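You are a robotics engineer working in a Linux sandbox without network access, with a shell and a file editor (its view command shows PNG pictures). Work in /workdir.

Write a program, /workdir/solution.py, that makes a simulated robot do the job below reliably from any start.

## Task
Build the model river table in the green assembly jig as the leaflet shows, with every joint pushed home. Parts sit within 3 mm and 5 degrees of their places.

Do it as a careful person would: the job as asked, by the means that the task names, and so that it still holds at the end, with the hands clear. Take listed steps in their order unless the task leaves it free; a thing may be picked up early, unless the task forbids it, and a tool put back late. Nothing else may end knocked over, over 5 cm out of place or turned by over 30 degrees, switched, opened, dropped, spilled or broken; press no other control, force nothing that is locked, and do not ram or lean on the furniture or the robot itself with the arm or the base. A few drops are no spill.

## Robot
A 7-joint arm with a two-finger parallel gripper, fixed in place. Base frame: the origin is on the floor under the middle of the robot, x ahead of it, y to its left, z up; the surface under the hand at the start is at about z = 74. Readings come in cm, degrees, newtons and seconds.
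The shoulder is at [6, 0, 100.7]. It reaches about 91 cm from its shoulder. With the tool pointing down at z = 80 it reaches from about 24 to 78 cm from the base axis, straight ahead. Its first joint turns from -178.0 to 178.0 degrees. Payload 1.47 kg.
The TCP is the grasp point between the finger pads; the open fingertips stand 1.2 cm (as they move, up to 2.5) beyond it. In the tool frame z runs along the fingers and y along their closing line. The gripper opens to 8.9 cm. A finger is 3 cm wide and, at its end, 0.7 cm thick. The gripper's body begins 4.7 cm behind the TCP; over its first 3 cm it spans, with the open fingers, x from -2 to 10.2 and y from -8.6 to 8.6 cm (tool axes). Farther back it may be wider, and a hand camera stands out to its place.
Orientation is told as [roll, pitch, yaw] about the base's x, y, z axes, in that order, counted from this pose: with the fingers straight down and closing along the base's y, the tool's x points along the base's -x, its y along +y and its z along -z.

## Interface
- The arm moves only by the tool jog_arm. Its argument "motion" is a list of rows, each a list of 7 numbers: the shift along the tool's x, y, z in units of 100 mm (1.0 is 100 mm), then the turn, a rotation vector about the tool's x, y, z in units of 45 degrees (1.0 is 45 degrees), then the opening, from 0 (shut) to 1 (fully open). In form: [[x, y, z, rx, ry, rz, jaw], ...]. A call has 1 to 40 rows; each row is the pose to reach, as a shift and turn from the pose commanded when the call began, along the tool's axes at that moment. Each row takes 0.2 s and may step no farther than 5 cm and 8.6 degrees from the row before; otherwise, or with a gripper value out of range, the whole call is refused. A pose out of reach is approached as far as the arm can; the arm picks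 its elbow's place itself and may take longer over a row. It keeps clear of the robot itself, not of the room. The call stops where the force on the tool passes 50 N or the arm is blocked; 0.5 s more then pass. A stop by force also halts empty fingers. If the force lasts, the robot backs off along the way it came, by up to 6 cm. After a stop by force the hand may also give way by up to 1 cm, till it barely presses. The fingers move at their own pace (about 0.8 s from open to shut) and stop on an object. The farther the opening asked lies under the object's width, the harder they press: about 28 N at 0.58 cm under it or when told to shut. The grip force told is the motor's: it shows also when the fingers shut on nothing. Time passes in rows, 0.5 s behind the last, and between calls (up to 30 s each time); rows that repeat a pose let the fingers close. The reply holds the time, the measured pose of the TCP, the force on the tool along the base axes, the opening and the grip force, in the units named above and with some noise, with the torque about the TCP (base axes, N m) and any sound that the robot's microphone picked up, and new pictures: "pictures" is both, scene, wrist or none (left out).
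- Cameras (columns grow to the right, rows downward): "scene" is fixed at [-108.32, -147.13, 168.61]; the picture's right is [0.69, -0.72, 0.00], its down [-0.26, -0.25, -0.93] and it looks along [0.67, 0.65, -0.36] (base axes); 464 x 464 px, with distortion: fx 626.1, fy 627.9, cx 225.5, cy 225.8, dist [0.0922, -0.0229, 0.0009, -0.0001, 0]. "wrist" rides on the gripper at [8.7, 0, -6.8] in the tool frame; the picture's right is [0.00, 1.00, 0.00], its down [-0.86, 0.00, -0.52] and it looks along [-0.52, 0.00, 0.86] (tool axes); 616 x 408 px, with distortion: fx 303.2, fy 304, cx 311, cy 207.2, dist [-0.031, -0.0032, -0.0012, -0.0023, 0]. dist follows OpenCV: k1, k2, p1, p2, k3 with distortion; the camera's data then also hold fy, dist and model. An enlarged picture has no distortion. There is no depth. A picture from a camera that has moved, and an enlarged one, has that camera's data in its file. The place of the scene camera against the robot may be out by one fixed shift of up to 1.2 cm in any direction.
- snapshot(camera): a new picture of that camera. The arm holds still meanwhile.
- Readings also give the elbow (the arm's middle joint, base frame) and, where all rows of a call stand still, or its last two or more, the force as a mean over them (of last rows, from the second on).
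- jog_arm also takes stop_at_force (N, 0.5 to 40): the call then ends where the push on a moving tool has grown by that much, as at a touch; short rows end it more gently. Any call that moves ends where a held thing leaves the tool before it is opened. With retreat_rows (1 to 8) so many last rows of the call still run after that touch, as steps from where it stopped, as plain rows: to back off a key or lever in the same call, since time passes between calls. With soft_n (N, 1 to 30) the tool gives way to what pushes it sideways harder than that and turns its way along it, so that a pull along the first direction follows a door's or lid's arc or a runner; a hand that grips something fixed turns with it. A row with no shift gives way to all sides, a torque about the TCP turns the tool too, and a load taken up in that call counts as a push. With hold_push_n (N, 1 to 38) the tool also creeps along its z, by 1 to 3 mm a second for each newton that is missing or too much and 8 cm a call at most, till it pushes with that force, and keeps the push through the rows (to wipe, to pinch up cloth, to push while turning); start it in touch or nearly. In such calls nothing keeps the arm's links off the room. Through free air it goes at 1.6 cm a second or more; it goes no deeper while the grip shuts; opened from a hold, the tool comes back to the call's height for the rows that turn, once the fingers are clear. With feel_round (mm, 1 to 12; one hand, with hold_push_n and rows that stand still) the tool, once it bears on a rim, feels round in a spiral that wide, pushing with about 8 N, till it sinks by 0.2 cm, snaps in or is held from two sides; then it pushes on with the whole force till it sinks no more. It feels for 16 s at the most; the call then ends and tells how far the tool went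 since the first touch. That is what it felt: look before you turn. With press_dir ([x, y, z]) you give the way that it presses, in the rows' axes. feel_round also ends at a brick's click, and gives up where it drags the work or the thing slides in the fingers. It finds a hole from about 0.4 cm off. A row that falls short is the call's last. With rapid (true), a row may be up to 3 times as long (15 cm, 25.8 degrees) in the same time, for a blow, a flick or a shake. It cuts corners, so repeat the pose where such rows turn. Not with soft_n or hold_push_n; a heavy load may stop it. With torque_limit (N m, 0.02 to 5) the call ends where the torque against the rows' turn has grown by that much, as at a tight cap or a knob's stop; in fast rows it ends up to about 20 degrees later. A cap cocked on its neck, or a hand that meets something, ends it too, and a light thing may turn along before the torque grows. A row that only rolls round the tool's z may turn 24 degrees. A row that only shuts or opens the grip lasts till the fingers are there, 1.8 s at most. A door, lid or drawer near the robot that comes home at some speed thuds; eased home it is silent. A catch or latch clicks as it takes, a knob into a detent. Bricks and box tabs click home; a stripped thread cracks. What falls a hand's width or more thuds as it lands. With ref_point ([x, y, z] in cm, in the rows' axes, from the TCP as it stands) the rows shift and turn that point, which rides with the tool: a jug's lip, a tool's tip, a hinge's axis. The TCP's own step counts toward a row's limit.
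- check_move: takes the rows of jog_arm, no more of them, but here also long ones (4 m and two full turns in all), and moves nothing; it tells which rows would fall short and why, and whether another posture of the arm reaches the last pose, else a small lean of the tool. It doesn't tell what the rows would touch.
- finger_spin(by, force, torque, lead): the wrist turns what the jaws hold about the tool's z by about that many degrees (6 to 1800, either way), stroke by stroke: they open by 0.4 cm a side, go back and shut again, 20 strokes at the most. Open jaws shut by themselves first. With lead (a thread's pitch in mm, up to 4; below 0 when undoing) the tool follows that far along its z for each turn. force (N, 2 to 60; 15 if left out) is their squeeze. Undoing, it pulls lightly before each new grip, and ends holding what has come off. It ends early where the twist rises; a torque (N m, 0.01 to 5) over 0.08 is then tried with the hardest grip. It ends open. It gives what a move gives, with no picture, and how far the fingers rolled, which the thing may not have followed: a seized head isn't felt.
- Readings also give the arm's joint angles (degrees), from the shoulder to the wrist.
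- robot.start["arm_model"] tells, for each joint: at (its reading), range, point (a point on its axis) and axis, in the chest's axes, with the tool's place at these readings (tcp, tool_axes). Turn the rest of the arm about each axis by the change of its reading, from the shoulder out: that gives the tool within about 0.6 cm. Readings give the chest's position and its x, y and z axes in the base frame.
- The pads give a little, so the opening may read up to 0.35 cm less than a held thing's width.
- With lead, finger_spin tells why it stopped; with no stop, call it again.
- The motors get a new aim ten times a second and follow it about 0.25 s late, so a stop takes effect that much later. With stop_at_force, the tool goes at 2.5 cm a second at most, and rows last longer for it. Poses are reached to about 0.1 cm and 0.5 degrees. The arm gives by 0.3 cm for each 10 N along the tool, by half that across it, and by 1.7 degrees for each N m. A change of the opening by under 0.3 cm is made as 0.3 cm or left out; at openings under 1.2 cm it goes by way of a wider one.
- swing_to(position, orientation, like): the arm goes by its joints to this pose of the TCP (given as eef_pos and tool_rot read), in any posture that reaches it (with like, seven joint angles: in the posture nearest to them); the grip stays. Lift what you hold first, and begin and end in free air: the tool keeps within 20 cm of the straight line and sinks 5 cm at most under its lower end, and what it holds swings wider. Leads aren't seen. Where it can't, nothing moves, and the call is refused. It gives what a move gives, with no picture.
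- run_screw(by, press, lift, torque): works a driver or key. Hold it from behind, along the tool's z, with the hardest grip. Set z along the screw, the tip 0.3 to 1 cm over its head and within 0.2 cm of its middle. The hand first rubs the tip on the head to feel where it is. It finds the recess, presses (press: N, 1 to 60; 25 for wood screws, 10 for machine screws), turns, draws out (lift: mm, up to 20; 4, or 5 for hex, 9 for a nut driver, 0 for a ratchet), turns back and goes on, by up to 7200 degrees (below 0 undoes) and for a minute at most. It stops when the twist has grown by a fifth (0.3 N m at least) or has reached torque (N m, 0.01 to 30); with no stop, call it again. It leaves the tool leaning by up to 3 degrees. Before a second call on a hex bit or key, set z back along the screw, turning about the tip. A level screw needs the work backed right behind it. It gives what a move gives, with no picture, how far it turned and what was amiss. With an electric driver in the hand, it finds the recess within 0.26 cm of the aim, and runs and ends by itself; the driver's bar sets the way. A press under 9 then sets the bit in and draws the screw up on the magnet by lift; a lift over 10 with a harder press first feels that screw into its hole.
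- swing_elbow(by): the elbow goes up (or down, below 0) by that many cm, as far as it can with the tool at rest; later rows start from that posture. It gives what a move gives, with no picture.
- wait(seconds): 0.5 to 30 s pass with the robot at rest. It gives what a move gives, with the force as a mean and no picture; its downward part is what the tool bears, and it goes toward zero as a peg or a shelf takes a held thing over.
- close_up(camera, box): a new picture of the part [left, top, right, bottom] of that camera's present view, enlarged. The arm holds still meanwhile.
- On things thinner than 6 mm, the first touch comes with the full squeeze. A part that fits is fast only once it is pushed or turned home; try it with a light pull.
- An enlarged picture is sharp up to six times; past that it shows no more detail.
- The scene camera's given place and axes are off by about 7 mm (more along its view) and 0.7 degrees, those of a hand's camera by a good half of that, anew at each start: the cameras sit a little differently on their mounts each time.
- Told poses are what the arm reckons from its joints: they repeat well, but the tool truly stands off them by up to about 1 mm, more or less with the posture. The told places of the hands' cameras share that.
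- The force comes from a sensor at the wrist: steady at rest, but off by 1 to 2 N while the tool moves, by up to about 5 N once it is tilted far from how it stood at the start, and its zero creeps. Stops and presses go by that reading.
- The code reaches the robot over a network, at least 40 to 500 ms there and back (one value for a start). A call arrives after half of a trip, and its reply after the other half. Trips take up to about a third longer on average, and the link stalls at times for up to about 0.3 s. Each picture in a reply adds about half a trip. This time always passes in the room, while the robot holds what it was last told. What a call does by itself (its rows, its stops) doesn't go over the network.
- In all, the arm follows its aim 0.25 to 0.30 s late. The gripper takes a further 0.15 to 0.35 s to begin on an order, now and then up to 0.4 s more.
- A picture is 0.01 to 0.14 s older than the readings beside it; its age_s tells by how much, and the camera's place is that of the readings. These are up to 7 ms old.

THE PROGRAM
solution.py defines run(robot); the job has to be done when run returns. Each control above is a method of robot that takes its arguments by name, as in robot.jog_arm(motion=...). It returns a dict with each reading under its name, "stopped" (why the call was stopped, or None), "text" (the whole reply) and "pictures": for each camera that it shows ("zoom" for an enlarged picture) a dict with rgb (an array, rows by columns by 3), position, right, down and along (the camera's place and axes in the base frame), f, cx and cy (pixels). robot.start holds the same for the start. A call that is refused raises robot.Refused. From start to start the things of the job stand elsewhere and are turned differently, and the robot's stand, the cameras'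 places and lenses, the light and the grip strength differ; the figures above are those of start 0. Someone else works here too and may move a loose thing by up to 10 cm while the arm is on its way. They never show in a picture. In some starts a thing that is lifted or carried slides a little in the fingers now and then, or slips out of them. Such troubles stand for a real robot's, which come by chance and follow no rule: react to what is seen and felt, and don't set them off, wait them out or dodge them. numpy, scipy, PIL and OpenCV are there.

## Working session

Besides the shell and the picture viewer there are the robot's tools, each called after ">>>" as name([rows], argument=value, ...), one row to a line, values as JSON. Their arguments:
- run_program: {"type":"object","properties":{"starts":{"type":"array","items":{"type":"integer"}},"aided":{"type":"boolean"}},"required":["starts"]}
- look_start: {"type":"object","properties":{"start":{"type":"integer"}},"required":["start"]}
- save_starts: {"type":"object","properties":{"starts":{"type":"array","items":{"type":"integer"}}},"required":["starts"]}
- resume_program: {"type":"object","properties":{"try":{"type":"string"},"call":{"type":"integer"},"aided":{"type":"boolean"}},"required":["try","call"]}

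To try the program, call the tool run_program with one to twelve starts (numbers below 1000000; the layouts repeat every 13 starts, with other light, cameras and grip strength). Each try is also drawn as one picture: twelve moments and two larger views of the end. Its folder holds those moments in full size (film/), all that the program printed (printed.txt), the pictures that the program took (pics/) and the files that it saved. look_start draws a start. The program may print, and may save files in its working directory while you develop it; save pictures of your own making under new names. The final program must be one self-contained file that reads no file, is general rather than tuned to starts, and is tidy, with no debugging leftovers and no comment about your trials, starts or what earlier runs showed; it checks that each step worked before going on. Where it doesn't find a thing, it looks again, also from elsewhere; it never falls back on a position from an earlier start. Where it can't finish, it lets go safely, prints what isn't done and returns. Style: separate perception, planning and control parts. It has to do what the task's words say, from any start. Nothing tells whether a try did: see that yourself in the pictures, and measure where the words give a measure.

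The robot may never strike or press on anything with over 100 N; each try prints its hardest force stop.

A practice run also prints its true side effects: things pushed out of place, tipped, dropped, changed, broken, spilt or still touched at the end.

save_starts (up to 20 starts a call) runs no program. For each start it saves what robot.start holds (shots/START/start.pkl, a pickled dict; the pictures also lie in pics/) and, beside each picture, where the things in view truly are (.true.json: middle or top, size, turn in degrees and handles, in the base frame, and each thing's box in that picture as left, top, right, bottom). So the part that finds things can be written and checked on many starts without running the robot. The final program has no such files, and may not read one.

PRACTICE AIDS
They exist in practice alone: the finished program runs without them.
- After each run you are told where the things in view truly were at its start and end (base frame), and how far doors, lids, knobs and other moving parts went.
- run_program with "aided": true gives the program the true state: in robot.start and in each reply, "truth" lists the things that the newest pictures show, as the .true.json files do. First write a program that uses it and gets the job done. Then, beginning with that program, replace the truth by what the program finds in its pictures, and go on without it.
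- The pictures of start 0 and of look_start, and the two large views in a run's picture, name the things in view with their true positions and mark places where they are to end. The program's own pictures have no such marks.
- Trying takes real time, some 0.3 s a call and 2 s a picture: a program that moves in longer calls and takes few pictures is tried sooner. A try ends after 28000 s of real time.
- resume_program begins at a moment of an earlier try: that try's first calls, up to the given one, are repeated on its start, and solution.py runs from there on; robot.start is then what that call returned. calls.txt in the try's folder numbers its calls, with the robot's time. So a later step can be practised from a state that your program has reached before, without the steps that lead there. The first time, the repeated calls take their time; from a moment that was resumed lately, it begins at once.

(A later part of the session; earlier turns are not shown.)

```bash
cd /workdir; awk '/==== step 10/{f=1} f' runs/040_start52/log.txt | cut -c1-170 | grep -v "^stopped\|inspect foot" | head -90;  awk '/==== step 10/{f=1} f' runs/040_start58/log.txt | cut -c1-170 | grep -v "^stopped\|inspect foot" | head -20
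```

```text
==== step 10 walnut half t 3461.3
[k192] sight walnut half [-0.02 -0.05  0.05  0.15  0.09  0.3 ] 0.96 0.89
at grip walnut half 2.0 7.96 True [ 0.01 -0.01 -0.   -0.2   0.12 -0.13] 0.84 0.56 [ 0.04  0.03  0.05  1.66 -0.17 -0.18]
shut 6.32 6.36 23.7 [-0.3, 0.0, 0.5]
[k193] hold [-0.01  0.01 -0.02 -0.07 -0.11  0.02] 0.87 0.69
[k194] hold [ 0.03  0.01  0.01 -0.01  0.    0.02] 0.78 0.53
hover (0, 0) [ 0.   -0.01 -0.03 -0.05  0.16  0.22]
down -0.05 [-0.02  0.06 -0.   -0.05  0.06  0.19] [-0.5, 0.4, -0.5]
lean -4.0 [-3.99 -4.01] [0.49 0.66 0.07 0.67 0.04]
[k195] inspect walnut half [ 0.06 -0.02 -0.   -1.03 -0.07  0.36] 0.68 0.58 432.0 0.01
[k196] inspect bearer [ 0.04  0.04  0.    0.    0.31 -0.07] 0.66 0.48 327.0 0.01
[k197] inspect bearer [ 0.   -0.04 -0.02 -0.02 -0.53 -0.57] 0.69 0.52 316.8 0.01
[c2220]
==== step 11 walnut half t 3578.6
[k198] sight walnut half [ 0.19  0.07 -0.05  0.   -0.01  0.13] 0.86 0.83
at grip walnut half 0.0 6.57 True [ 0.   -0.01 -0.03 -0.   -0.01 -0.07] 0.79 0.72 [ 0.04  0.    0.01 -0.24 -0.3  -0.04]
shut 4.97 4.97 24.1 [-0.6, 0.2, 0.2]
[k199] hold [-0.    0.03 -0.04  0.03  0.01  0.08] 0.93 0.83
[k200] hold [0.12 0.04 0.32 0.   5.98 0.21] 0.8 0.33
hover (0, 0) [-0.02 -0.03 -0.01  0.07  0.01 -0.03]
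down 1.11 [ 0.    0.01  1.16  0.07 -0.09  0.07] [0.3, 0.5, -0.4]
[k201] hold [-0.01  0.01 -0.05 -0.06  0.12 -0.2 ] 0.74 0.38
[k202] hold [ 0.01 -0.01 -0.   -0.02  0.07  0.02] 0.77 0.38
hover (0, 0) [ 0.01 -0.03 -0.08  0.01 -0.19  0.16]
down 1.58 [ 0.03 -0.07  1.64  0.01 -0.09  0.14] [0.0, 0.4, -1.5]
[k203] hold [ 0.    0.01 -0.01 -0.02  0.14 -0.01] 0.77 0.38
[k204] hold [ 0.    0.   -0.   -0.03  0.07  0.  ] 0.75 0.38
hover (0.1, 0) [-0.01 -0.    0.01  0.16  0.01  0.22]
down 1.58 [-0.04 -0.05  1.64  0.16 -0.1   0.12] [0.0, 0.4, -0.9]
[k205] hold [-0.   -0.   -0.01 -0.01  0.13 -0.02] 0.75 0.38
[k206] hold [ 0.    0.    0.   -0.02  0.07 -0.  ] 0.75 0.37
hover (-0.1, 0) [-0.02 -0.02 -0.06  0.13 -0.18  0.24]
down 1.58 [-0.   -0.07  1.64  0.13 -0.19  0.23] [0.6, 0.4, -1.4]
[k207] hold [-0.01 -0.   -0.   -0.02  0.08  0.01] 0.76 0.37
[k208] hold [ 0.02 -0.   -0.   -0.03  0.04  0.01] 0.72 0.36
hover (0, 0.1) [-0.06 -0.01 -0.02  0.17 -0.    0.19]
down 1.57 [-0.01 -0.05  1.64  0.17 -0.    0.19] [0.2, 0.4, -1.3]
[k209] hold [-0.01 -0.   -0.   -0.01  0.11 -0.01] 0.76 0.36
[k210] hold [ 0.   -0.   -0.   -0.03  0.05  0.01] 0.73 0.35
hover (0, -0.1) [ 0.01  0.02 -0.03  0.13 -0.17  0.19]
down 1.59 [-0.01 -0.05  1.65  0.13 -0.17  0.19] [0.2, 0.6, -1.0]
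[k211] hold [-0.   -0.   -0.   -0.02  0.08  0.  ] 0.73 0.36
[k212] hold [ 0.   -0.   -0.   -0.03  0.04  0.01] 0.72 0.32
hover (0.17, 0.12) [-0.08 -0.04  0.02  0.08 -0.29  0.19]
down 1.56 [ 0.01 -0.01  1.62  0.08 -0.29  0.18] [0.1, 0.5, -1.6]
[k213] hold [ 0.    0.   -0.   -0.03  0.05 -0.  ] 0.72 0.33
[k214] hold [-0.   -0.   -0.01 -0.03  0.06  0.02] 0.7 0.29
hover (-0.17, -0.12) [-0.04 -0.02  0.08  0.12 -0.09  0.14]
down 1.15 [ 0.02 -0.01  1.2   0.12 -0.19  0.14] [-0.3, 0.5, -0.5]
[k215] hold [-0.    0.    0.01 -0.01  0.08 -0.04] 0.72 0.33
[k216] hold [ 0.   -0.    0.   -0.03  0.05  0.02] 0.72 0.3
hover (0.17, -0.12) [ 0.   -0.   -0.09  0.08 -0.22  0.16]
down 1.61 [ 0.03 -0.06  1.67  0.08 -0.22  0.15] [-0.1, 0.5, -1.9]
[k217] hold [ 0.    0.   -0.   -0.02  0.08 -0.01] 0.74 0.33
[k218] hold [ 0.   -0.    0.   -0.02  0.05  0.02] 0.7 0.27
hover (-0.17, 0.12) [-0.02  0.   -0.    0.13  0.05  0.11]
down 1.55 [-0.03 -0.05  1.61  0.13 -0.05  0.11] [0.2, 0.3, -1.7]
[k219] hold [-0.    0.   -0.01 -0.01  0.14 -0.02] 0.73 0.31
Setback: the walnut half does not go into its joint.
[c2375]
spot [35.01  2.5  74.    0.    0.   90.48]
[k220] hold [-0.77 -0.05  0.17 -0.24 -0.12  0.02] 0.92 0.84
[c2388]
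lean -3.95 [-3.89 -4.02] [0.1  0.71 0.12 0.68 0.03]
[k224] inspect leg [-0.02  0.01  0.03  0.06  0.25  0.08] 0.81 0.74 80.4 0.01
[k225] inspect leg [-0.03 -0.01  0.    0.09  0.31 -0.01] 0.73 0.49 78.6 0.01
[k226] inspect stretcher [-0.03 -0.03  0.07 -0.07  0.03 -0.25] 0.66 0.45 106.6 0.02
[k227] inspect wedge [-0.2  -0.06 -0.02  0.1  -1.   -0.61] 0.84 0.36 9.1 0.04
[k228] inspect wedge [ 0.09 -0.   -0.44  1.77 -0.11  1.84] 0.83 0.7 9.5 0.04
[k229] inspect bearer [ 0.04  0.07 -0.   -0.12  0.32 -0.18] 0.64 0.47 263.6 0.01
[k230] inspect bearer [-0.01 -0.02 -0.02 -0.24 -0.39 -0.44] 0.71 0.56 244.4 0.01
[k231] inspect walnut half [ 0.1   0.   -0.01 -0.19 -0.04  0.47] 0.69 0.47 312.0 0.01
[c2420]
==== step 11 walnut half t 3836.5
[k232] sight walnut half [-0.   -0.03 -0.03  0.01  0.01 -0.13] 0.84 0.76
at grip walnut half 0.0 6.57 True [ 0.03  0.01  0.02 -0.01 -0.19 -0.05] 0.81 0.64 [ 0.09 -0.03 -0.03 -1.04 -0.62 -0.08]
shut 4.97 4.97 23.7 [-0.6, -0.2, 0.3]
[k233] hold [ 0.02  0.01 -0.01 -0.04  0.05  0.37] 0.87 0.74
[k234] hold [ 0.    0.    0.   -0.08  0.13  0.05] 0.92 0.77
hover (0, 0) [-0.03  0.01  0.01 -0.29 -0.06  0.09]
down -0.04 [ 0.02 -0.01  0.   -0.28 -0.16  0.08] [-0.6, -0.2, -0.5]
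lean 0.0 [0.45 0.33] [0.51 0.3  0.35 0.07 0.06]
[k235] inspect walnut half [ 0.04  0.   -0.01  1.05 -0.03 -0.04] 0.57 0.41 554.5 0.01
[k236] inspect bearer [ 0.03 -0.    0.02 -0.55  0.48  0.35] 0.65 0.44 87.4 0.02
[k237] inspect bearer [ 0.02  0.06 -0.02  0.38 -0.7  -0.06] 0.67 0.39 108.0 0.01
[c2486]
==== step 12 river t 3952.0
[k238] sight river [ 0.1   0.03 -0.07 -0.    0.01  0.06] 0.89 0.83
at grip river 0.0 5.86 True [ 0.04 -0.01 -0.02  0.    0.09  0.06] 0.89 0.72 [ 0.06  0.04 -0.05  0.49  0.47  0.07]
shut 4.28 4.26 23.3 [-0.3, 0.0, -0.2]
==== step 10 walnut half t 1922.4
[k104] sight walnut half [ 0.15  0.03 -0.04  0.01 -0.02  0.12] 0.86 0.78
at grip walnut half 2.0 7.96 True [ 0.02  0.01  0.01 -0.11  0.08  0.16] 0.83 0.56 [ 0.06  0.01  0.    1.45 -0.18 -0.09]
shut 6.31 6.36 20.5 [0.7, 1.5, 0.6]
[k105] hold [-0.01  0.03 -0.02 -0.02 -0.05 -0.05] 0.88 0.83
[k106] hold [ 0.42 -0.11 -0.42  0.39  0.61 -1.69] 0.67 0.38
hover (0, 0) [-0.01 -0.02 -0.08 -0.19  0.27 -0.26]
down 1.85 [-0.01  0.06  1.9   0.1  -0.14  0.21] [1.9, 1.6, 1.1]
[k107] hold [ 0.01 -0.04 -0.12  0.1   4.94 -0.35] 0.66 0.3
[k108] hold [-0.25  0.15  0.59 -0.37 -8.46  2.1 ] 0.89 0.63
hover (0, 0) [ 0.02  0.02 -0.05  0.11  0.07 -0.01]
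down -0.06 [ 0.01  0.03 -0.01  0.11 -0.13 -0.04] [0.3, 1.4, 1.0]
lean -1.69 [-1.77 -1.61] [0.59 0.56 0.51 0.54 0.09]
[k109] inspect walnut half [ 0.01 -0.1  -0.01 -0.88 -0.   -0.58] 0.6 0.5 471.5 0.01
[k110] inspect bearer [-0.05 -0.17 -0.04  0.    1.07 -0.39] 0.67 0.43 329.2 0.01
[k111] inspect bearer [-0.06 -0.09 -0.03 -0.05  0.39 -0.16] 0.62 0.48 321.8 0.01
[c1214]
==== step 11 walnut half t 2070.7
[k112] sight walnut half [ 0.16  0.05 -0.    0.   -0.02  0.14] 0.88 0.82
at grip walnut half 0.0 6.57 True [-0.03 -0.01 -0.02 -0.1  -0.02  0.09] 0.79 0.67 [ 0.07  0.01  0.01 -0.33 -0.51 -0.07]
```

```bash
cd /workdir; wc -l src/*.py; cat src/00_head.py src/10_models.py src/15_kinds.py
```

```text
   155 src/00_head.py
   238 src/10_models.py
    22 src/15_kinds.py
   198 src/20_vision.py
   154 src/25_detect.py
   255 src/30_locate.py
    62 src/40_kinematics.py
   658 src/45_plan.py
    82 src/60_arm.py
    47 src/65_eye.py
   257 src/70_hand.py
   214 src/75_scout.py
   130 src/80_job.py
     8 src/90_run.py
  2480 total
"""Builds the model river table in the green jig, in the order of the leaflet.

Lengths are in cm, angles in degrees, forces in N; a pose is a 4 x 4 matrix.
Parts: geometry, models, perception, planning, control, and the job itself.
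"""
import collections
import copy
import itertools
from dataclasses import dataclass
from typing import NamedTuple

import cv2
import numpy as np
from scipy import ndimage
from scipy.interpolate import CubicSpline
from scipy.optimize import least_squares
from scipy.spatial import ConvexHull
from scipy.spatial.transform import Rotation


class Trouble(Exception):
    """A step did not work out."""


# ======================================================================================
# Geometry
# ======================================================================================

def make_pose(position=(0, 0, 0), rotation=None):
    pose = np.eye(4)
    pose[:3, 3] = position
    if rotation is not None:
        pose[:3, :3] = rotation
    return pose


def shift(x=0.0, y=0.0, z=0.0):
    return make_pose((x, y, z))


def turn(x=0.0, y=0.0, z=0.0):
    """The pose turned by this rotation vector."""
    return make_pose(rotation=cv2.Rodrigues(np.radians([x, y, z], dtype=float))[0])


def invert(pose):
    return np.linalg.inv(pose)


def carry(pose, points):
    return np.asarray(points, float) @ pose[:3, :3].T + pose[:3, 3]


def rotation_vector(pose):
    return Rotation.from_matrix(pose[:3, :3]).as_rotvec(degrees=True)


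def twist_of(pose):
    """Shift and rotation vector of a pose, as six numbers."""
    return np.r_[pose[:3, 3], rotation_vector(pose)]


def pose_of(twist):
    return shift(*twist[:3]) @ turn(*twist[3:])


def difference(first, second):
    """Distance and angle between two poses."""
    twist = twist_of(invert(first) @ second)
    return np.linalg.norm(twist[:3]), np.linalg.norm(twist[3:])


def between(first, second, step, angle_step=7.5):
    """Evenly spaced poses after the first, up to the second."""
    twist = twist_of(invert(first) @ second)
    count = int(max(1, np.ceil(np.linalg.norm(twist[:3]) / step - 1e-6), np.ceil(np.linalg.norm(twist[3:]) / angle_step)))
    return [first @ pose_of(twist * k / count) for k in range(1, count + 1)]


def heading(vector):
    return np.degrees(np.arctan2(vector[1], vector[0]))


def wrap(angle):
    return (angle + 180.0) % 360.0 - 180.0


def unit(vectors):
    return vectors / (np.linalg.norm(vectors, axis=-1, keepdims=True) + 1e-12)


def box_corners(low, high):
    return np.array(list(itertools.product(*zip(low, high))), float)


class Boxes:
    """A set of oriented boxes."""

    def __init__(self, centres, axes, halves):
        self.centres = np.reshape(centres, (-1, 3))
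        self.axes = np.reshape(axes, (-1, 3, 3))
        self.halves = np.reshape(halves, (-1, 3))

    @classmethod
    def spanning(cls, spans):
        """Upright boxes, each given by two opposite corners."""
        spans = np.reshape(np.array(spans, float), (-1, 2, 3))
        return cls(spans.mean(1), np.tile(np.eye(3), (len(spans), 1, 1)), np.abs(spans[:, 1] - spans[:, 0]) / 2)

    @classmethod
    def joined(cls, sets):
        sets = list(sets) or [cls.spanning([])]
        return cls(*(np.concatenate([getattr(s, name) for s in sets]) for name in ("centres", "axes", "halves")))

    def at(self, pose):
        return Boxes(carry(pose, self.centres), pose[:3, :3] @ self.axes, self.halves)

    def grown(self, margin):
        return Boxes(self.centres, self.axes, self.halves + margin)

    def corners(self):
        signs = box_corners((-1, -1, -1), (1, 1, 1))
        return (self.centres[:, None] + np.einsum("nij,nkj->nki", self.axes, signs * self.halves[:, None])).reshape(-1, 3)

    def gap_to(self, other, far=6.0):
        """The least gap between the two sets along a separating axis; below 0 they overlap."""
        apart = other.centres[None] - self.centres[:, None]
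        radii = np.linalg.norm(self.halves, axis=1)[:, None] + np.linalg.norm(other.halves, axis=1)
        i, j = np.nonzero(np.linalg.norm(apart, axis=2) - radii < far)
        if not len(i):
            return far
        a, b = self.axes[i].transpose(0, 2, 1), other.axes[j].transpose(0, 2, 1)
        crossed = np.cross(a[:, :, None], b[:, None]).reshape(-1, 9, 3)
        axes = np.concatenate([a, b, unit(crossed)], axis=1)
        reach = (np.abs(axes @ self.axes[i]) @ self.halves[i][:, :, None]
                 + np.abs(axes @ other.axes[j]) @ other.halves[j][:, :, None])
        gaps = (np.abs(axes @ apart[i, j][:, :, None]) - reach)[..., 0]
        gaps[:, 6:][np.linalg.norm(crossed, axis=2) < 1e-3] = -np.inf
        return min(far, gaps.max(1).min())

    def first_hit(self, eye, rays):
        """After how many of its lengths each ray from the eye meets a box."""
        hit = np.full(len(rays), np.inf)
        for centre, axes, half in zip(self.centres, self.axes, self.halves):
            start, ray = (eye - centre) @ axes, rays @ axes + 1e-9
            first, second = (-half - start) / ray, (half - start) / ray
            enter, leave = np.minimum(first, second).max(1), np.maximum(first, second).min(1)
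            hit = np.where((enter < leave) & (enter > 0), np.minimum(hit, enter), hit)
        return hit

    def hide(self, eye, points):
        """Which of the points lie behind or in a box, seen from the eye."""
        return self.first_hit(eye, points - eye) < 1


# ======================================================================================
# Models: the parts, the jig and the hand. A part's x runs along it, z up from its foot.
# ======================================================================================

class Shape:
    """A solid made of convex pieces, with sample points on its sharp edges."""

    def __init__(self, pieces, spans, circles=(), spacing=0.2):
        hulls = [ConvexHull(piece) for piece in pieces]
        self.pieces = [hull.points[hull.vertices] for hull in hulls]
        self.planes = [np.unique(hull.equations.round(7), axis=0) for hull in hulls]
        self.boxes = spans if isinstance(spans, Boxes) else Boxes.spanning(spans)
        self.vertices = np.concatenate(self.pieces)
        self.centre = (self.vertices.min(0) + self.vertices.max(0)) / 2
        self.size = np.ptp(self.vertices, axis=0)
        self.spacing = spacing
        self.bases = self._stable_faces()
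        points, tangents = self._sharp(*self._sample_edges(hulls))
        for centre, radius in circles:
            angles = np.linspace(0, 2 * np.pi, 24, endpoint=False)
            spokes = np.c_[np.cos(angles), np.sin(angles), 0 * angles]
            points = np.r_[points, centre + radius * spokes]
            tangents = np.r_[tangents, np.cross([0, 0, 1], spokes)]
        self.points, self.tangents = points, tangents

    def _stable_faces(self):
        """The outward normals of the faces on which the solid can rest."""
        planes = np.unique(ConvexHull(self.vertices).equations.round(6), axis=0)
        normals, offsets, middle = planes[:, :3], planes[:, 3], self.filling(1000, np.random.default_rng(0)).mean(0)
        under = middle - normals * (normals @ middle + offsets)[:, None]
        return normals[(under @ normals.T + offsets < 1e-3).all(1)]

    def _sample_edges(self, hulls):
        points, tangents = [], []
        for hull in hulls:
            for face, neighbours in enumerate(hull.neighbors):
                for corner, other in enumerate(neighbours):
                    if other < face or hull.equations[face, :3] @ hull.equations[other, :3] > 0.95:
                        continue
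                    start, end = hull.points[np.delete(hull.simplices[face], corner)]
                    count = int(round(np.linalg.norm(end - start) / self.spacing))
                    for k in range(count):
                        points.append(start + (end - start) * (k + 0.5) / count)
                        tangents.append(unit(end - start))
        return np.array(points), np.array(tangents)

    def _sharp(self, points, tangents):
        """Leaves out the seams between pieces, where the solid fills half or all of a small ring."""
        first = unit(np.cross(tangents, [0.31, 0.53, 0.79]))
        second = np.cross(tangents, first)
        angles = np.linspace(0, 2 * np.pi, 72, endpoint=False)[:, None]
        ring = points[:, None] + 0.01 * (np.cos(angles) * first[:, None] + np.sin(angles) * second[:, None])
        inside = np.zeros(ring.shape[:2], bool)
        for piece, planes in zip(self.pieces, self.planes):
            near = ((points > piece.min(0) - 0.02) & (points < piece.max(0) + 0.02)).all(1)
            inside[near] |= (ring[near] @ planes[:, :3].T + planes[:, 3] < 1e-6).all(2)
        filled = inside.mean(1)
        keep = (np.abs(filled - 0.5) > 0.05) & (filled < 0.95)
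        _, distinct = np.unique(points[keep].round(3), axis=0, return_index=True)
        return points[keep][distinct], tangents[keep][distinct]

    def filling(self, count, random):
        """Points spread through the solid."""
        points = self.centre + self.size * random.uniform(-0.5, 0.5, (8 * count, 3))
        return points[np.any([(points @ planes[:, :3].T + planes[:, 3] < 0).all(1) for planes in self.planes], axis=0)][:count]

    def hide(self, eye, points):
        """Which of the points the solid hides from the eye; both in the shape's own frame."""
        hidden = np.zeros(len(points), bool)
        rays = eye - points
        least = 0.012 / np.linalg.norm(rays, axis=1)
        for planes in self.planes:
            rate = rays @ planes[:, :3].T + 1e-12
            when = -(points @ planes[:, :3].T + planes[:, 3] + 1e-3) / rate
            enter = np.where(rate < 0, when, 0.0).max(1)
            leave = np.where(rate > 0, when, 1.0).min(1)
            hidden |= leave - np.maximum(enter, 0.0) > least
        return hidden


def strip(left, right, low, high, left_top=None, right_top=None, chamfer=0.0):
    """Convex pieces between two lines in plan; the top lines, if given, make a chamfer."""
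    levels = [(left, low), (right, low), (left, high - chamfer), (right, high - chamfer),
              (left if left_top is None else left_top, high), (right if right_top is None else right_top, high)]
    return [np.array([[*line[k], z] for line, z in levels for k in (i, i + 1)]) for i in range(len(left) - 1)]


def rectangle(x0, x1, half, inset=0.0):
    x0, x1, half = x0 + inset, x1 - inset, half - inset
    return [(x0, -half), (x1, -half), (x1, half), (x0, half), (x0, -half)]


def block(x0, x1, half, low, high, chamfer=0.0):
    levels = ((0.0, low), (0.0, high - chamfer), (chamfer, high))
    return [np.array([[x, y, z] for inset, z in levels for x, y in rectangle(x0, x1, half, inset)])]


def frame(outer, hole, low, high, chamfer=0.0, open_end=False):
    """A block with a rectangular hole; an open end, towards -x, is left without a chamfer."""
    top = rectangle(outer[0] - chamfer * open_end, *outer[1:], chamfer)
    return strip(rectangle(*outer), rectangle(*hole), low, high, top, rectangle(*hole, -chamfer), chamfer)


def plate(profile, half):
    return [np.array([[x, y, z] for x, z in profile for y in (-half, half)])]


def peg(x, radius, low, high):
    angles = np.linspace(0, 2 * np.pi, 24, endpoint=False)
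    return [np.array([[x + radius * np.cos(a), radius * np.sin(a), z] for a in angles for z in (low, high)])]


def mirrored(pieces, axis=0):
    flip = np.where(np.arange(3) == axis, -1, 1)
    return list(pieces) + [np.array(piece) * flip for piece in pieces]


TRESTLE = 9.5                   # from the jig's middle to each foot, leg and bearer
MORTISE = (1.37, 2.83, 0.63)
DOWEL = 5.2
JIG_PLATE = 0.9
JIG_SCREWS = np.array([[x, y, 0.05] for x in (-4.5, 4.5) for y in (-6.6, 6.6)])
RIVER_BANK = CubicSpline(np.arange(-15, 15.1, 1.5),
                         [2.74, 2.70, 2.40, 1.93, 1.47, 1.12, 0.99, 1.11, 1.43, 1.82, 2.17,
                          2.40, 2.49, 2.46, 2.39, 2.30, 2.19, 2.07, 1.91, 1.68, 1.40])
BANK_STEPS = np.linspace(-15, 15, 41)
BANK_SPANS = np.linspace(-15, 15, 21)


def foot_shape():
    half = (plate([(3.6, 1.2), (6, 1.2), (6, 1.6), (3.6, 2.54)], 1.3)
            + frame((0.83, 3.6, 1.3), MORTISE, 1.2, 2.6, 0.06))
    return Shape(block(-6, 6, 1.3, 0, 1.2) + mirrored(half),
                 [[(-6, -1.3, 0), (6, 1.3, 1.6)], [(-4.8, -1.3, 1.6), (4.8, 1.3, 2.6)]])


def rail_shape():
    pieces = block(-12, 12, 0.8, 0.7, 2.05, 0.04) + block(-8.15, 8.15, 0.8, 0, 0.7)
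    return Shape(pieces + mirrored(block(10.85, 12, 0.8, 0, 0.7)), [[(-12, -0.8, 0), (12, 0.8, 2.05)]])


def leg_shape():
    half = (block(1.4, 2.8, 0.6, 0, 1.35) + plate([(0.83, 4.3), (2.8, 4.3), (2.8, 9.8), (0.91, 9.8), (0.83, 9.72)], 0.6)
            + block(1.4, 2.8, 0.6, 9.8, 11.38, 0.05) + plate([(2.8, 5.4), (4.7, 9.1), (4.7, 9.8), (2.8, 9.8)], 0.6))
    spans = [[(0.83, -0.6, 4.3), (2.8, 0.6, 9.85)], [(2.8, -0.6, 6.2), (4.7, 0.6, 9.85)],
             [(1.4, -0.6, 9.85), (2.8, 0.6, 11.35)], [(1.4, -0.6, 0), (2.8, 0.6, 1.35)]]
    return Shape(block(-2.8, 2.8, 0.6, 1.35, 4.3) + mirrored(half),
                 [[(-2.8, -0.6, 1.35), (2.8, 0.6, 4.3)]] + mirrored(spans))


def stretcher_shape():
    end = strip(rectangle(8.87, 13.5, 0.8), rectangle(10.03, 11.15, 0.39), 0, 2.2, None, rectangle(10.05, 11.53, 0.39), 2.2)
    return Shape(block(-8.87, 8.87, 1.2, 0, 2.2) + mirrored(end),
                 [[(-8.87, -1.2, 0), (8.87, 1.2, 2.2)], [(-13.5, -0.8, 0), (13.5, 0.8, 2.2)]])


def wedge_shape():
    return Shape(plate([(-0.5, 0), (0.5, 0), (0.85, 5.2), (-0.85, 5.2)], 0.35),
                 [[(-0.85, -0.35, 0), (0.85, 0.35, 5.2)]], spacing=0.1)


def bearer_shape():
    half = frame((0, 6.8, 1.3), MORTISE, 0, 1.6, 0.06, open_end=True) + peg(DOWEL, 0.39, 1.6, 3.1)
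    rims = [((x, 0, z), radius) for x in (-DOWEL, DOWEL) for z, radius in ((3.1, 0.4), (3.2, 0.3))]
    pegs = mirrored([[(DOWEL - 0.4, -0.4, 1.6), (DOWEL + 0.4, 0.4, 3.2)]])
    return Shape(mirrored(half), [[(-6.8, -1.3, 0), (6.8, 1.3, 1.6)]] + pegs, rims)


def bank_spans(lower, upper):
    return [[(a, min(lower(a), lower(b)), 0), (b, max(upper(a), upper(b)), 1.6)]
            for a, b in zip(BANK_SPANS, BANK_SPANS[1:])]


def walnut_shape():
    """Its origin lies midway between its two holes."""
    def live_edge(x):
        return RIVER_BANK(x) + 0.05 - DOWEL
    straight, live = np.c_[BANK_STEPS, np.full(len(BANK_STEPS), 2.2)], np.c_[BANK_STEPS, live_edge(BANK_STEPS)]
    pieces = strip(straight, live, 0, 1.6, None, live + [0, 0.12], 0.12)
    holes = [((x, 0, 1.6), 0.44) for x in (-TRESTLE, TRESTLE)]
    return Shape(pieces, bank_spans(live_edge, lambda x: 2.2), holes, spacing=0.25)


def river_shape():
    pieces = strip(np.c_[BANK_STEPS, RIVER_BANK(BANK_STEPS)], np.c_[BANK_STEPS, -RIVER_BANK(-BANK_STEPS)], 0, 1.6)
    return Shape(pieces, bank_spans(lambda x: -RIVER_BANK(-x), RIVER_BANK), spacing=0.25)


def jig_shape():
    """Its origin lies in the middle of the plate's top."""
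    def wall(half, start, end):
        return [(TRESTLE - half, start), (TRESTLE - half, end), (TRESTLE + half, end), (TRESTLE + half, start)]
    pocket = strip(wall(2.55, 3, 7.25), wall(1.35, 3, 6.05), 0, 0.6, wall(2.43, 3.12, 7.13), wall(1.47, 3.12, 6.17), 0.12)
    walls = mirrored(mirrored([[(TRESTLE - 2.55, 3, 0), (TRESTLE + 2.55, 7.25, 0.6)]]), 1)
    return Shape(block(-14, 14, 8, -JIG_PLATE, 0) + mirrored(mirrored(pocket), 1),
                 [[(-14, -8, -JIG_PLATE), (14, 8, 0)]] + walls, spacing=0.3)


def holder_shape():
    return Shape(block(-10, 10, 4, 0, 2), [[(-10, -4, 0), (10, 4, 2)]], spacing=0.3)


def leaflet_shape():
    """Its origin lies in the middle of its lower edge; it leans back towards +y."""
    board = np.array([[x, y + back, z] for x in (-21, 21) for y, z in ((0, 0), (13.4, 26.5)) for back in (0, 0.3)])
    slab = Boxes.spanning([[(-21, 0, 0), (21, 6, 29.7)]]).at(turn(x=-26.8))
    return Shape([board], Boxes.joined([slab, Boxes.spanning([[(-21, 11, 0), (21, 19.3, 21)]])]), spacing=0.6)


FULL_GAP = 8.89
FINGERS_DOWN = make_pose(rotation=np.diag([-1.0, 1.0, -1.0]))
CAMERA_MOUNT = make_pose((8.649, 0, -6.762), Rotation.from_euler("xyz", [-31.137, 0, 90], degrees=True).as_matrix())


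def fingertip(gap):
    """How far the fingertips stand beyond the TCP at this opening."""
    return np.sqrt(5.5 ** 2 - (gap / 2 - 0.895) ** 2) - 3.004


def finger_boxes(gap):
    pad, tip = gap / 2, fingertip(gap)
    return Boxes.spanning(mirrored([[(-1.55, pad, tip - 3.9), (1.55, pad + 0.7, tip)],
                                    [(-0.85, pad, tip - 3.9), (0.85, pad + 1.35, tip - 0.75)],
                                    [(-1.5, pad, -6), (1.5, pad + 2.0, tip - 3.9)],
                                    [(-0.9, pad, -6), (0.9, pad + 3.0, tip - 4.6)],
                                    [(-0.9, pad, -9), (0.9, min(pad + 5.3, 8.9), tip - 5.3)]], 1))


PALM = Boxes.spanning([[(-2.3, -5.2, -8), (3.3, 5.2, -4.7)], [(-4, -5.2, -16), (4, 5.2, -8)],
                       [(-5.9, -1.8, -12.4), (-3, 1.8, -8.1)], [(-4.2, -4.2, -30), (4.2, 4.2, -16)],
                       [(-1.1, -5.8, -18.4), (1.1, 5.8, -16.2)]])
CAMERA_BODY = Boxes.spanning([[(7.6, -1.8, -10.3), (11.2, 1.8, -6.3)], [(3.5, -1.2, -13.2), (8.8, 1.2, -8.8)]])


def hand_boxes(gap):
    return Boxes.joined([finger_boxes(gap), PALM.grown(0.2), CAMERA_BODY.grown(0.3)])


@dataclass(frozen=True, eq=False)
class Kind:
    name: str
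    shape: Shape
    material: str
    symmetric: bool = True      # the same after half a turn about its z


FOOT = Kind("foot", foot_shape(), "cherry")
RAIL = Kind("foot rail", rail_shape(), "cherry")
LEG = Kind("leg", leg_shape(), "maple")
STRETCHER = Kind("stretcher", stretcher_shape(), "maple")
WEDGE = Kind("wedge", wedge_shape(), "padauk")
BEARER = Kind("bearer", bearer_shape(), "cherry")
WALNUT = Kind("walnut half", walnut_shape(), "walnut", symmetric=False)
RIVER = Kind("river", river_shape(), "resin")
JIG = Kind("jig", jig_shape(), "green")
HOLDER = Kind("slotted block", holder_shape(), "oak")
LEAFLET = Kind("leaflet", leaflet_shape(), "paper", symmetric=False)
BENCH = 74.0
```

```bash
cd /workdir; cat src/20_vision.py src/25_detect.py
```

```text
# ======================================================================================
# Perception
# ======================================================================================

def told_pose(picture):
    u, _, vt = np.linalg.svd(np.c_[picture["right"], picture["down"], picture["along"]])
    return make_pose(picture["position"], u @ vt)


class Shot:
    """One picture of the hand camera. `told` is its reported pose, `mount` that on the tool, `mount_error` the correction."""

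    def __init__(self, picture, mount_error, gap, mount=CAMERA_MOUNT, enlarged=False):
        self.told = told_pose(picture)
        self.pose = self.told @ mount_error
        self.tool = self.told @ invert(mount)
        self.rgb = np.asarray(picture["rgb"])
        self.focal = np.array([picture["f"], picture.get("fy", picture["f"])], float)
        self.middle = np.array([picture["cx"], picture["cy"]], float)
        self.distortion = list(picture.get("dist", ()))
        self.enlarged = enlarged
        self.fingers = finger_boxes(gap).grown(0.08).at(self.tool)
        self._blurred = {}

    @property
    def eye(self):
        return self.pose[:3, 3]

    def project(self, points):
        """Pixel coordinates and depths of points."""
        local = (points - self.eye) @ self.pose[:3, :3]
        depth = np.maximum(local[..., 2], 1e-3)
        x, y = np.clip(local[..., 0] / depth, -1.6, 1.6), np.clip(local[..., 1] / depth, -1.6, 1.6)
        if self.distortion:
            k1, k2, p1, p2, k3 = self.distortion
            r2 = x * x + y * y
            gain = 1 + r2 * (k1 + r2 * (k2 + r2 * k3))
            x, y = (x * gain + 2 * p1 * x * y + p2 * (r2 + 2 * x * x),
                    y * gain + p1 * (r2 + 2 * y * y) + 2 * p2 * x * y)
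        return np.stack([x, y], axis=-1) * self.focal + self.middle, depth

    def covers(self, pixels, border=3):
        height, width = self.rgb.shape[:2]
        return ((pixels > border) & (pixels < [width - 1 - border, height - 1 - border])).all(-1)

    def sees(self, points):
        seen = self.covers(self.project(points)[0])
        seen[seen] = ~self.fingers.hide(self.eye, points[seen])
        return seen

    def depths(self, boxes):
        """For each pixel, the depth at which the boxes are met."""
        height, width = self.rgb.shape[:2]
        pixels = np.stack(np.meshgrid(np.arange(0.5, width, 2), np.arange(0.5, height, 2)), axis=-1)
        flat = cv2.undistortPoints(((pixels - self.middle) / self.focal).reshape(-1, 1, 2), np.eye(3), np.array(self.distortion or [0.0] * 5))
        hits = boxes.first_hit(self.eye, np.c_[flat[:, 0], np.ones(len(flat))] @ self.pose[:3, :3].T)
        return cv2.resize(np.minimum(hits, 1e3).reshape(pixels.shape[:2]).astype(np.float32), (width, height), interpolation=cv2.INTER_NEAREST)

    def log_image(self, blur):
        blur = round(blur * 2) / 2
        if blur not in self._blurred:
            self._blurred[blur] = cv2.GaussianBlur(np.log(self.rgb.astype(np.float32) + 25), (0, 0), blur)
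        return self._blurred[blur]

    def colours(self):
        """Log of red over green, of blue over green, and of green."""
        logs = np.log(cv2.GaussianBlur(self.rgb.astype(np.float32), (0, 0), 0.8) + 4)
        return np.dstack([logs[..., 0] - logs[..., 1], logs[..., 2] - logs[..., 1], logs[..., 1]])


def sample(image, pixels):
    """Bilinear values of an image at an array of pixel coordinates."""
    grid = pixels.reshape(len(pixels), -1, 2).astype(np.float32)
    values = cv2.remap(image, grid, None, cv2.INTER_LINEAR, borderMode=cv2.BORDER_REPLICATE)
    return values.reshape(pixels.shape[:-1] + image.shape[2:])


class EdgeMatches(NamedTuple):
    """For each model edge point, the nearest steps in the picture across that edge."""
    points: np.ndarray
    offsets: np.ndarray         # cm, at the point's distance
    strengths: np.ndarray       # 0 to 1
    slopes: np.ndarray          # change of the offset with the six numbers of the pose
    pixel: np.ndarray           # cm per pixel


def match_edges(shape, pose, about, shot, visible, reach):
    points, tangents = shape.points[visible], shape.tangents[visible]
    pixels, depth = shot.project(carry(pose, points))
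    ahead = shot.project(carry(pose, points + 0.01 * tangents))[0] - pixels
    pixel = depth / shot.focal[0]
    along = unit(ahead)
    across = along[:, ::-1] * [1, -1]
    step = np.maximum(0.7, reach / pixel / 16)
    image = shot.log_image(max(1.0, 0.8 * np.median(step)))
    grid = (pixels[:, None, None] + step[:, None, None, None]
            * (np.arange(-18, 19)[:, None, None] * across[:, None, None] + 1.5 * np.arange(-2, 3)[:, None] * along[:, None, None]))
    values = sample(image, grid)
    profile = values.mean(2)
    rise = np.linalg.norm(profile[:, 2:] - profile[:, :-2], axis=2)
    drift = np.linalg.norm(values[:, 1:-1, 4] - values[:, 1:-1, 0], axis=2) / 3
    before, here, after = rise[:, :-2], rise[:, 1:-1], rise[:, 2:]
    contrast = np.maximum(here - 1.5 * drift[:, 1:-1] - 0.012, 0)
    strength = contrast / (contrast + 0.05) * (here >= before) * (here > after) * shot.covers(grid[:, 2:-2, 2], 1)
    place = np.arange(-16, 17) + np.clip(0.5 * (after - before) / (2 * here - before - after + 1e-9), -0.5, 0.5)
    best = np.argsort(-strength, axis=1)[:, :5]
    slopes = np.empty((len(points), 6))
    for k, nudge in enumerate(np.eye(6) * 0.01):
        moved = shot.project(carry(pose @ about @ pose_of(nudge) @ invert(about), points))[0]
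        slopes[:, k] = ((moved - pixels) * across).sum(1) * pixel / 0.01
    usable = np.linalg.norm(ahead, axis=1) * pixel > 0.003
    offsets = np.take_along_axis(place, best, 1) * (step * pixel)[:, None]
    return EdgeMatches(points[usable], offsets[usable], np.take_along_axis(strength, best, 1)[usable],
                       slopes[usable], pixel[usable])


@dataclass
class Fit:
    pose: np.ndarray
    support: float = 0.0        # the share of the visible edges that the pictures show
    weakest: float = 0.0        # the same for the edges that fix the pose's worst backed direction
    seen: float = 0.0           # cm of visible edge
    spread: np.ndarray = None   # standard deviations of the six numbers of the pose

    @property
    def sound(self):
        return self.support > 0.45 and self.weakest > 0.16


def in_sight(eye, points, occluders):
    """Which of the points none of the (shape, pose) pairs hides from the eye."""
    visible = np.ones(len(points), bool)
    for shape, pose in occluders:
        back = invert(pose)
        visible[visible] = ~shape.hide(carry(back, eye), carry(back, points[visible]))
    return visible


def visible_edges(shape, pose, shot, occluders):
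    points = carry(pose, shape.points)
    visible = shot.sees(points)
    visible[visible] = in_sight(shot.eye, points[visible], [(shape, pose)] + list(occluders))
    return visible


def align(matches, trust, prior, strayed, starts, widths):
    """The change of pose that lays most edge points on a step in the picture, and its certainty."""
    changes = np.array(starts)
    for width in widths:
        errors = matches.offsets - (changes @ matches.slopes.T)[..., None]
        likely = matches.strengths * np.exp(-0.5 * errors ** 2 / (width ** 2 + (0.6 * matches.pixel[:, None]) ** 2))
        total = likely.sum(2) + 0.15
        normals = (matches.slopes.T * (trust * (1 - 0.15 / total))[:, None]) @ matches.slopes + prior
        pulls = (trust * (likely * errors).sum(2) / total) @ matches.slopes - (strayed + changes) @ prior
        changes = changes + np.linalg.solve(normals, pulls[..., None])[..., 0]
    merits = (np.log(total) @ (trust * (width ** 2 + (0.6 * matches.pixel) ** 2))
              - 0.5 * np.einsum("ki,ij,kj->k", strayed + changes, prior, strayed + changes))
    return changes[merits.argmax()], normals[merits.argmax()]


def fit_pose(shape, guess, shots, leeway, reach, occluders=(), about=None, start=None):
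    """Lays the shape's edges on those of the pictures.

    `leeway` gives how far each of the six numbers of the pose may be off, in the frame `about`
    (by default at the shape's centre); `reach` how far an edge may lie from where the search starts.
    """
    about = shift(*shape.centre) if about is None else about
    pose, prior = guess if start is None else start, np.diag(1 / np.square(leeway))
    reaches = [reach]
    while reaches[-1] > 0.2:
        reaches.append(max(0.2, reaches[-1] / 2.5))
    for level in reaches + [0.08]:
        found = []
        for shot in shots:
            visible = visible_edges(shape, pose, shot, occluders)
            if visible.sum() >= 8:
                found.append(match_edges(shape, pose, about, shot, visible, level))
        if not sum(len(matches.pixel) for matches in found):
            return Fit(guess, spread=np.array(leeway, float))
        matches = EdgeMatches(*(np.concatenate(column) for column in zip(*found)))
        strayed = twist_of(invert(guess @ about) @ pose @ about)
        trust = shape.spacing / (0.035 ** 2 + (0.6 * matches.pixel) ** 2)
        change, normal = align(matches, trust, prior, strayed, [np.zeros(6)], np.geomspace(0.6 * level, 0.15 * level, 12))
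        if level == reaches[-1]:
            variances, directions = np.linalg.eigh(np.linalg.inv(matches.slopes.T @ matches.slopes / len(trust) / 0.04 ** 2 + prior))
            starts = change + RESTARTS @ (directions * np.sqrt(variances)).T
            change, normal = align(matches, trust, prior, strayed, starts, np.geomspace(0.03, 0.012, 8))
        pose = pose @ about @ pose_of(change) @ invert(about)
    close = np.abs(matches.offsets - (matches.slopes @ change)[:, None]) < np.maximum(0.03, 0.9 * matches.pixel[:, None])
    shown = np.minimum((matches.strengths * close).max(1) / 0.4, 1)
    expected, confirmed = ((matches.slopes.T * (trust * weight)) @ matches.slopes + prior for weight in (1.0, shown))
    weakest = np.linalg.eigvals(np.linalg.solve(expected, confirmed)).real.min()
    return Fit(pose, shown.mean(), weakest, len(trust) * shape.spacing, np.sqrt(np.diag(np.linalg.inv(normal))))


RESTARTS = np.r_[np.zeros((1, 6)), 1.3 * np.eye(6), -1.3 * np.eye(6), 0.7 * np.random.default_rng(0).normal(size=(12, 6))]


# Each material's tint against the grey bench (log red/green, log blue/green), and its scatter.
TINTS = {"bench": (0.0, 0.0, 0.05), "green": (-0.12, -0.115, 0.055), "cherry": (0.39, -0.28, 0.09),
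         "maple": (0.09, -0.17, 0.075), "oak": (0.15, -0.23, 0.06), "padauk": (0.66, -0.24, 0.14),
         "walnut": (0.26, -0.16, 0.105), "resin": (-0.42, 0.42, 0.33), "paper": (0.0, 0.0, 0.12)}


def bench_tint(shot):
    """The commonest nearly grey colour of a picture taken over the bench."""
    colours = shot.colours().reshape(-1, 3)
    tints = colours[(np.abs(colours[:, :2]) < 0.2).all(1) & (np.abs(colours[:, 2] - np.log(135)) < 0.3), :2]
    tint = np.median(tints, axis=0)
    for radius in (0.1, 0.05, 0.03):
        tint = np.median(tints[np.linalg.norm(tints - tint, axis=1) < radius], axis=0)
    return tint


def likeness(shot, material, tint):
    """For each pixel, from 0 to 1, how much it looks like the material."""
    colours = shot.colours()
    *wanted, scatter = TINTS[material]
    score = np.exp(-(np.square(colours[..., :2] - tint - wanted).sum(2) / scatter ** 2) ** 2 / 8)
    if material == "paper":
        score = cv2.morphologyEx(score * np.clip((colours[..., 2] - np.log(120)) / 0.6, 0, 1), cv2.MORPH_CLOSE, np.ones((5, 5)))
    return score.astype(np.float32)


def kinship(shot, material, tint):
    """For each pixel, from 0 to 1, whether it could be the material in any light: wood is warm, resin blue."""
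    colours = shot.colours()
    warmth = (colours[..., 0] - colours[..., 1] - tint[0] + tint[1]) * np.sign(np.subtract(*TINTS[material][:2]))
    return np.clip((warmth - 0.08) / 0.1, 0, 1).astype(np.float32)


class PlanView:
    """Pictures laid onto level planes over a square of the bench."""
    CELL = 0.3

    def __init__(self, shots, tint, middle, half):
        self.shots, self.tint = shots, tint
        self.origin = np.asarray(middle[:2]) - half
        steps = np.arange(0, 2 * half, self.CELL)
        self.grid = np.stack(np.meshgrid(steps, steps), axis=-1) + self.origin

    def cells(self, points):
        return (points[..., :2] - self.origin) / self.CELL

    def layer(self, material, height):
        """The likeness to the material at this height, steep and near views counting most."""
        points = np.dstack([self.grid, np.full(self.grid.shape[:2], height)])
        total, weights = np.zeros(points.shape[:2]), np.full(points.shape[:2], 1e-9)
        for shot in self.shots:
            coarse = points[::4, ::4]
            seen = shot.sees(coarse.reshape(-1, 3)).reshape(coarse.shape[:2])
            seen = np.kron(ndimage.binary_erosion(seen, border_value=1), np.ones((4, 4)))[:len(points), :len(points)]
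            weight = seen * ((shot.eye[2] - height) / np.linalg.norm(points - shot.eye, axis=2)) ** 12
            total += weight * sample(likeness(shot, material, self.tint), shot.project(points)[0])
            weights += weight
        return (total / weights).astype(np.float32)

    @classmethod
    def outline(cls, pieces, half):
        """The pieces seen from above, in a square picture about their origin."""
        mask = np.zeros((2 * half + 1, 2 * half + 1), np.uint8)
        for piece in pieces:
            corners = np.round((piece[:, :2] / cls.CELL + half) * 16).astype(np.int32)
            cv2.fillConvexPoly(mask, cv2.convexHull(corners), 1, shift=4)
        return mask

    def matches(self, kind, known, count):
        """The best places for a thing that stands upright on the bench, apart from the known things."""
        shape = kind.shape
        rest = shift(z=BENCH - shape.vertices[:, 2].min())
        layer = self.layer(kind.material, BENCH + min(shape.size[2], 1.6))
        for corners in Boxes.joined(thing.boxes for thing in known if thing.kind not in (LEAFLET, LEG, WEDGE)).corners().reshape(-1, 8, 3):
            cv2.fillConvexPoly(layer, cv2.convexHull(self.cells(corners).round().astype(np.int32)), 0)
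        radius = np.linalg.norm(shape.vertices[:, :2], axis=1).max()
        half = int(radius / self.CELL) + 5
        best, best_angle = np.zeros_like(layer), np.zeros_like(layer)
        for angle in np.arange(0, 180 if kind.symmetric else 360, min(10, 50 / radius)):
            inside = self.outline([carry(turn(z=angle), piece) for piece in shape.pieces], half)
            ring = cv2.dilate(inside, np.ones((7, 7))) - cv2.dilate(inside, np.ones((3, 3)))
            score = cv2.filter2D(layer, -1, inside / inside.sum() - ring / ring.sum(), borderType=cv2.BORDER_CONSTANT)
            best_angle[score > best] = angle
            best = np.maximum(best, score)
        found = []
        while len(found) < count and best.max() > 0.18:
            row, column = np.unravel_index(best.argmax(), best.shape)
            found.append((best.max(), shift(*self.grid[row, column]) @ turn(z=best_angle[row, column]) @ rest))
            cv2.circle(best, (int(column), int(row)), int(max(2.0, 0.25 * radius) / self.CELL), 0, -1)
        return found


class SpaceView:
    """Cells of the space over a square of the bench, each with how surely something unknown of one material fills it."""

    def __init__(self, shots, tint, material, known, possible, middle, half, cell):
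        self.cell, self.origin = cell, np.r_[middle[:2] - half, BENCH - cell / 2]
        across, up = np.arange(0, 2 * half, cell), np.arange(0, 28, cell)
        self.grid = np.stack(np.meshgrid(across, across, up, indexing="ij"), axis=-1) + self.origin
        twins = [thing for thing in known if np.allclose(TINTS[thing.kind.material][:2], TINTS[material][:2], atol=min(0.3, 2.2 * TINTS[material][2]))]
        solid = [thing.boxes for thing in known if thing.kind is not LEAFLET]
        views, empty, strange = np.zeros((3,) + self.grid.shape[:3], np.float32)
        for shot in shots:
            unexplained = shot.depths(Boxes.joined(thing.boxes for thing in twins).grown(0.25)) > 500
            maps = np.dstack([shot.depths(Boxes.joined([shot.fingers] + solid)),
                              cv2.dilate(kinship(shot, material, tint), np.ones((2, 2))),
                              cv2.dilate(likeness(shot, material, tint), np.ones((3, 3))) * unexplained])
            for k, slab in enumerate(self.grid):
                pixels, depth = shot.project(slab)
                farthest, akin, like = sample(maps, pixels).transpose(2, 0, 1)
                seen = shot.covers(pixels) & (depth < farthest + 0.3)
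                views[k] += seen
                empty[k] += seen * (1 - akin)
                strange[k] += seen * like
        self.filled = np.exp(-1.2 * empty) * (0.3 + 0.7 * np.minimum(1, strange / np.maximum(2.5, 0.6 * views)))
        span = int(4.5 / cell)
        above = ndimage.uniform_filter((self.filled > 0.45).astype(np.float32), 2 * span + 1, mode="nearest", origin=(0, 0, -span))
        self.filled *= np.clip((0.5 - above) / 0.15, 0, 1)      # no part fills so much; that is a wall or the floor
        self.filled *= np.array([possible(slab) & (slab[..., 2] > BENCH) for slab in self.grid])

    def clear(self, point, radius):
        self.filled *= np.linalg.norm(self.grid - point, axis=-1) > radius

    def places(self, shape, count=120):
        """Poses in which the shape covers the filled cells well, with their scores; the best first."""
        random = np.random.default_rng(0)
        filling = shape.filling(150, random) - shape.centre
        seeds, filled = self.grid[self.filled > 0.7], ndimage.gaussian_filter(self.filled, 0.6)

        def scores(centres, rotations):
            cells = (centres[:, None] + filling @ rotations.transpose(0, 2, 1) - self.origin) / self.cell
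            return ndimage.map_coordinates(filled, cells.transpose(2, 0, 1), order=1).mean(1)
        if len(seeds) < 3:
            return []
        centres = random.choice(seeds, 80 * count)
        rotations = Rotation.from_quat(random.normal(size=(len(centres), 4))).as_matrix()
        best = scores(centres, rotations)
        kept = np.argsort(-best)[:count]
        centres, rotations, best = centres[kept], rotations[kept], best[kept]
        for scale in np.geomspace(2.0, 0.15, 400):
            steps = scale * random.normal(size=(count, 6)) * (random.random((count, 6)) < 0.4)
            moved = centres + np.einsum("nij,nj->ni", rotations, steps[:, :3])
            turned = rotations @ Rotation.from_rotvec(steps[:, 3:] / shape.size.max() * 2).as_matrix()
            tried = scores(moved, turned)
            better = tried > best
            centres[better], rotations[better], best[better] = moved[better], turned[better], tried[better]
        return [(best[k], make_pose(centres[k], rotations[k]) @ shift(*-shape.centre)) for k in np.argsort(-best)]


def nearest_shots(shots, point, count):
    seeing = [shot for shot in shots if shot.sees(point[None])[0]]
    return sorted(seeing, key=lambda shot: np.linalg.norm(shot.eye - point))[:count]
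```

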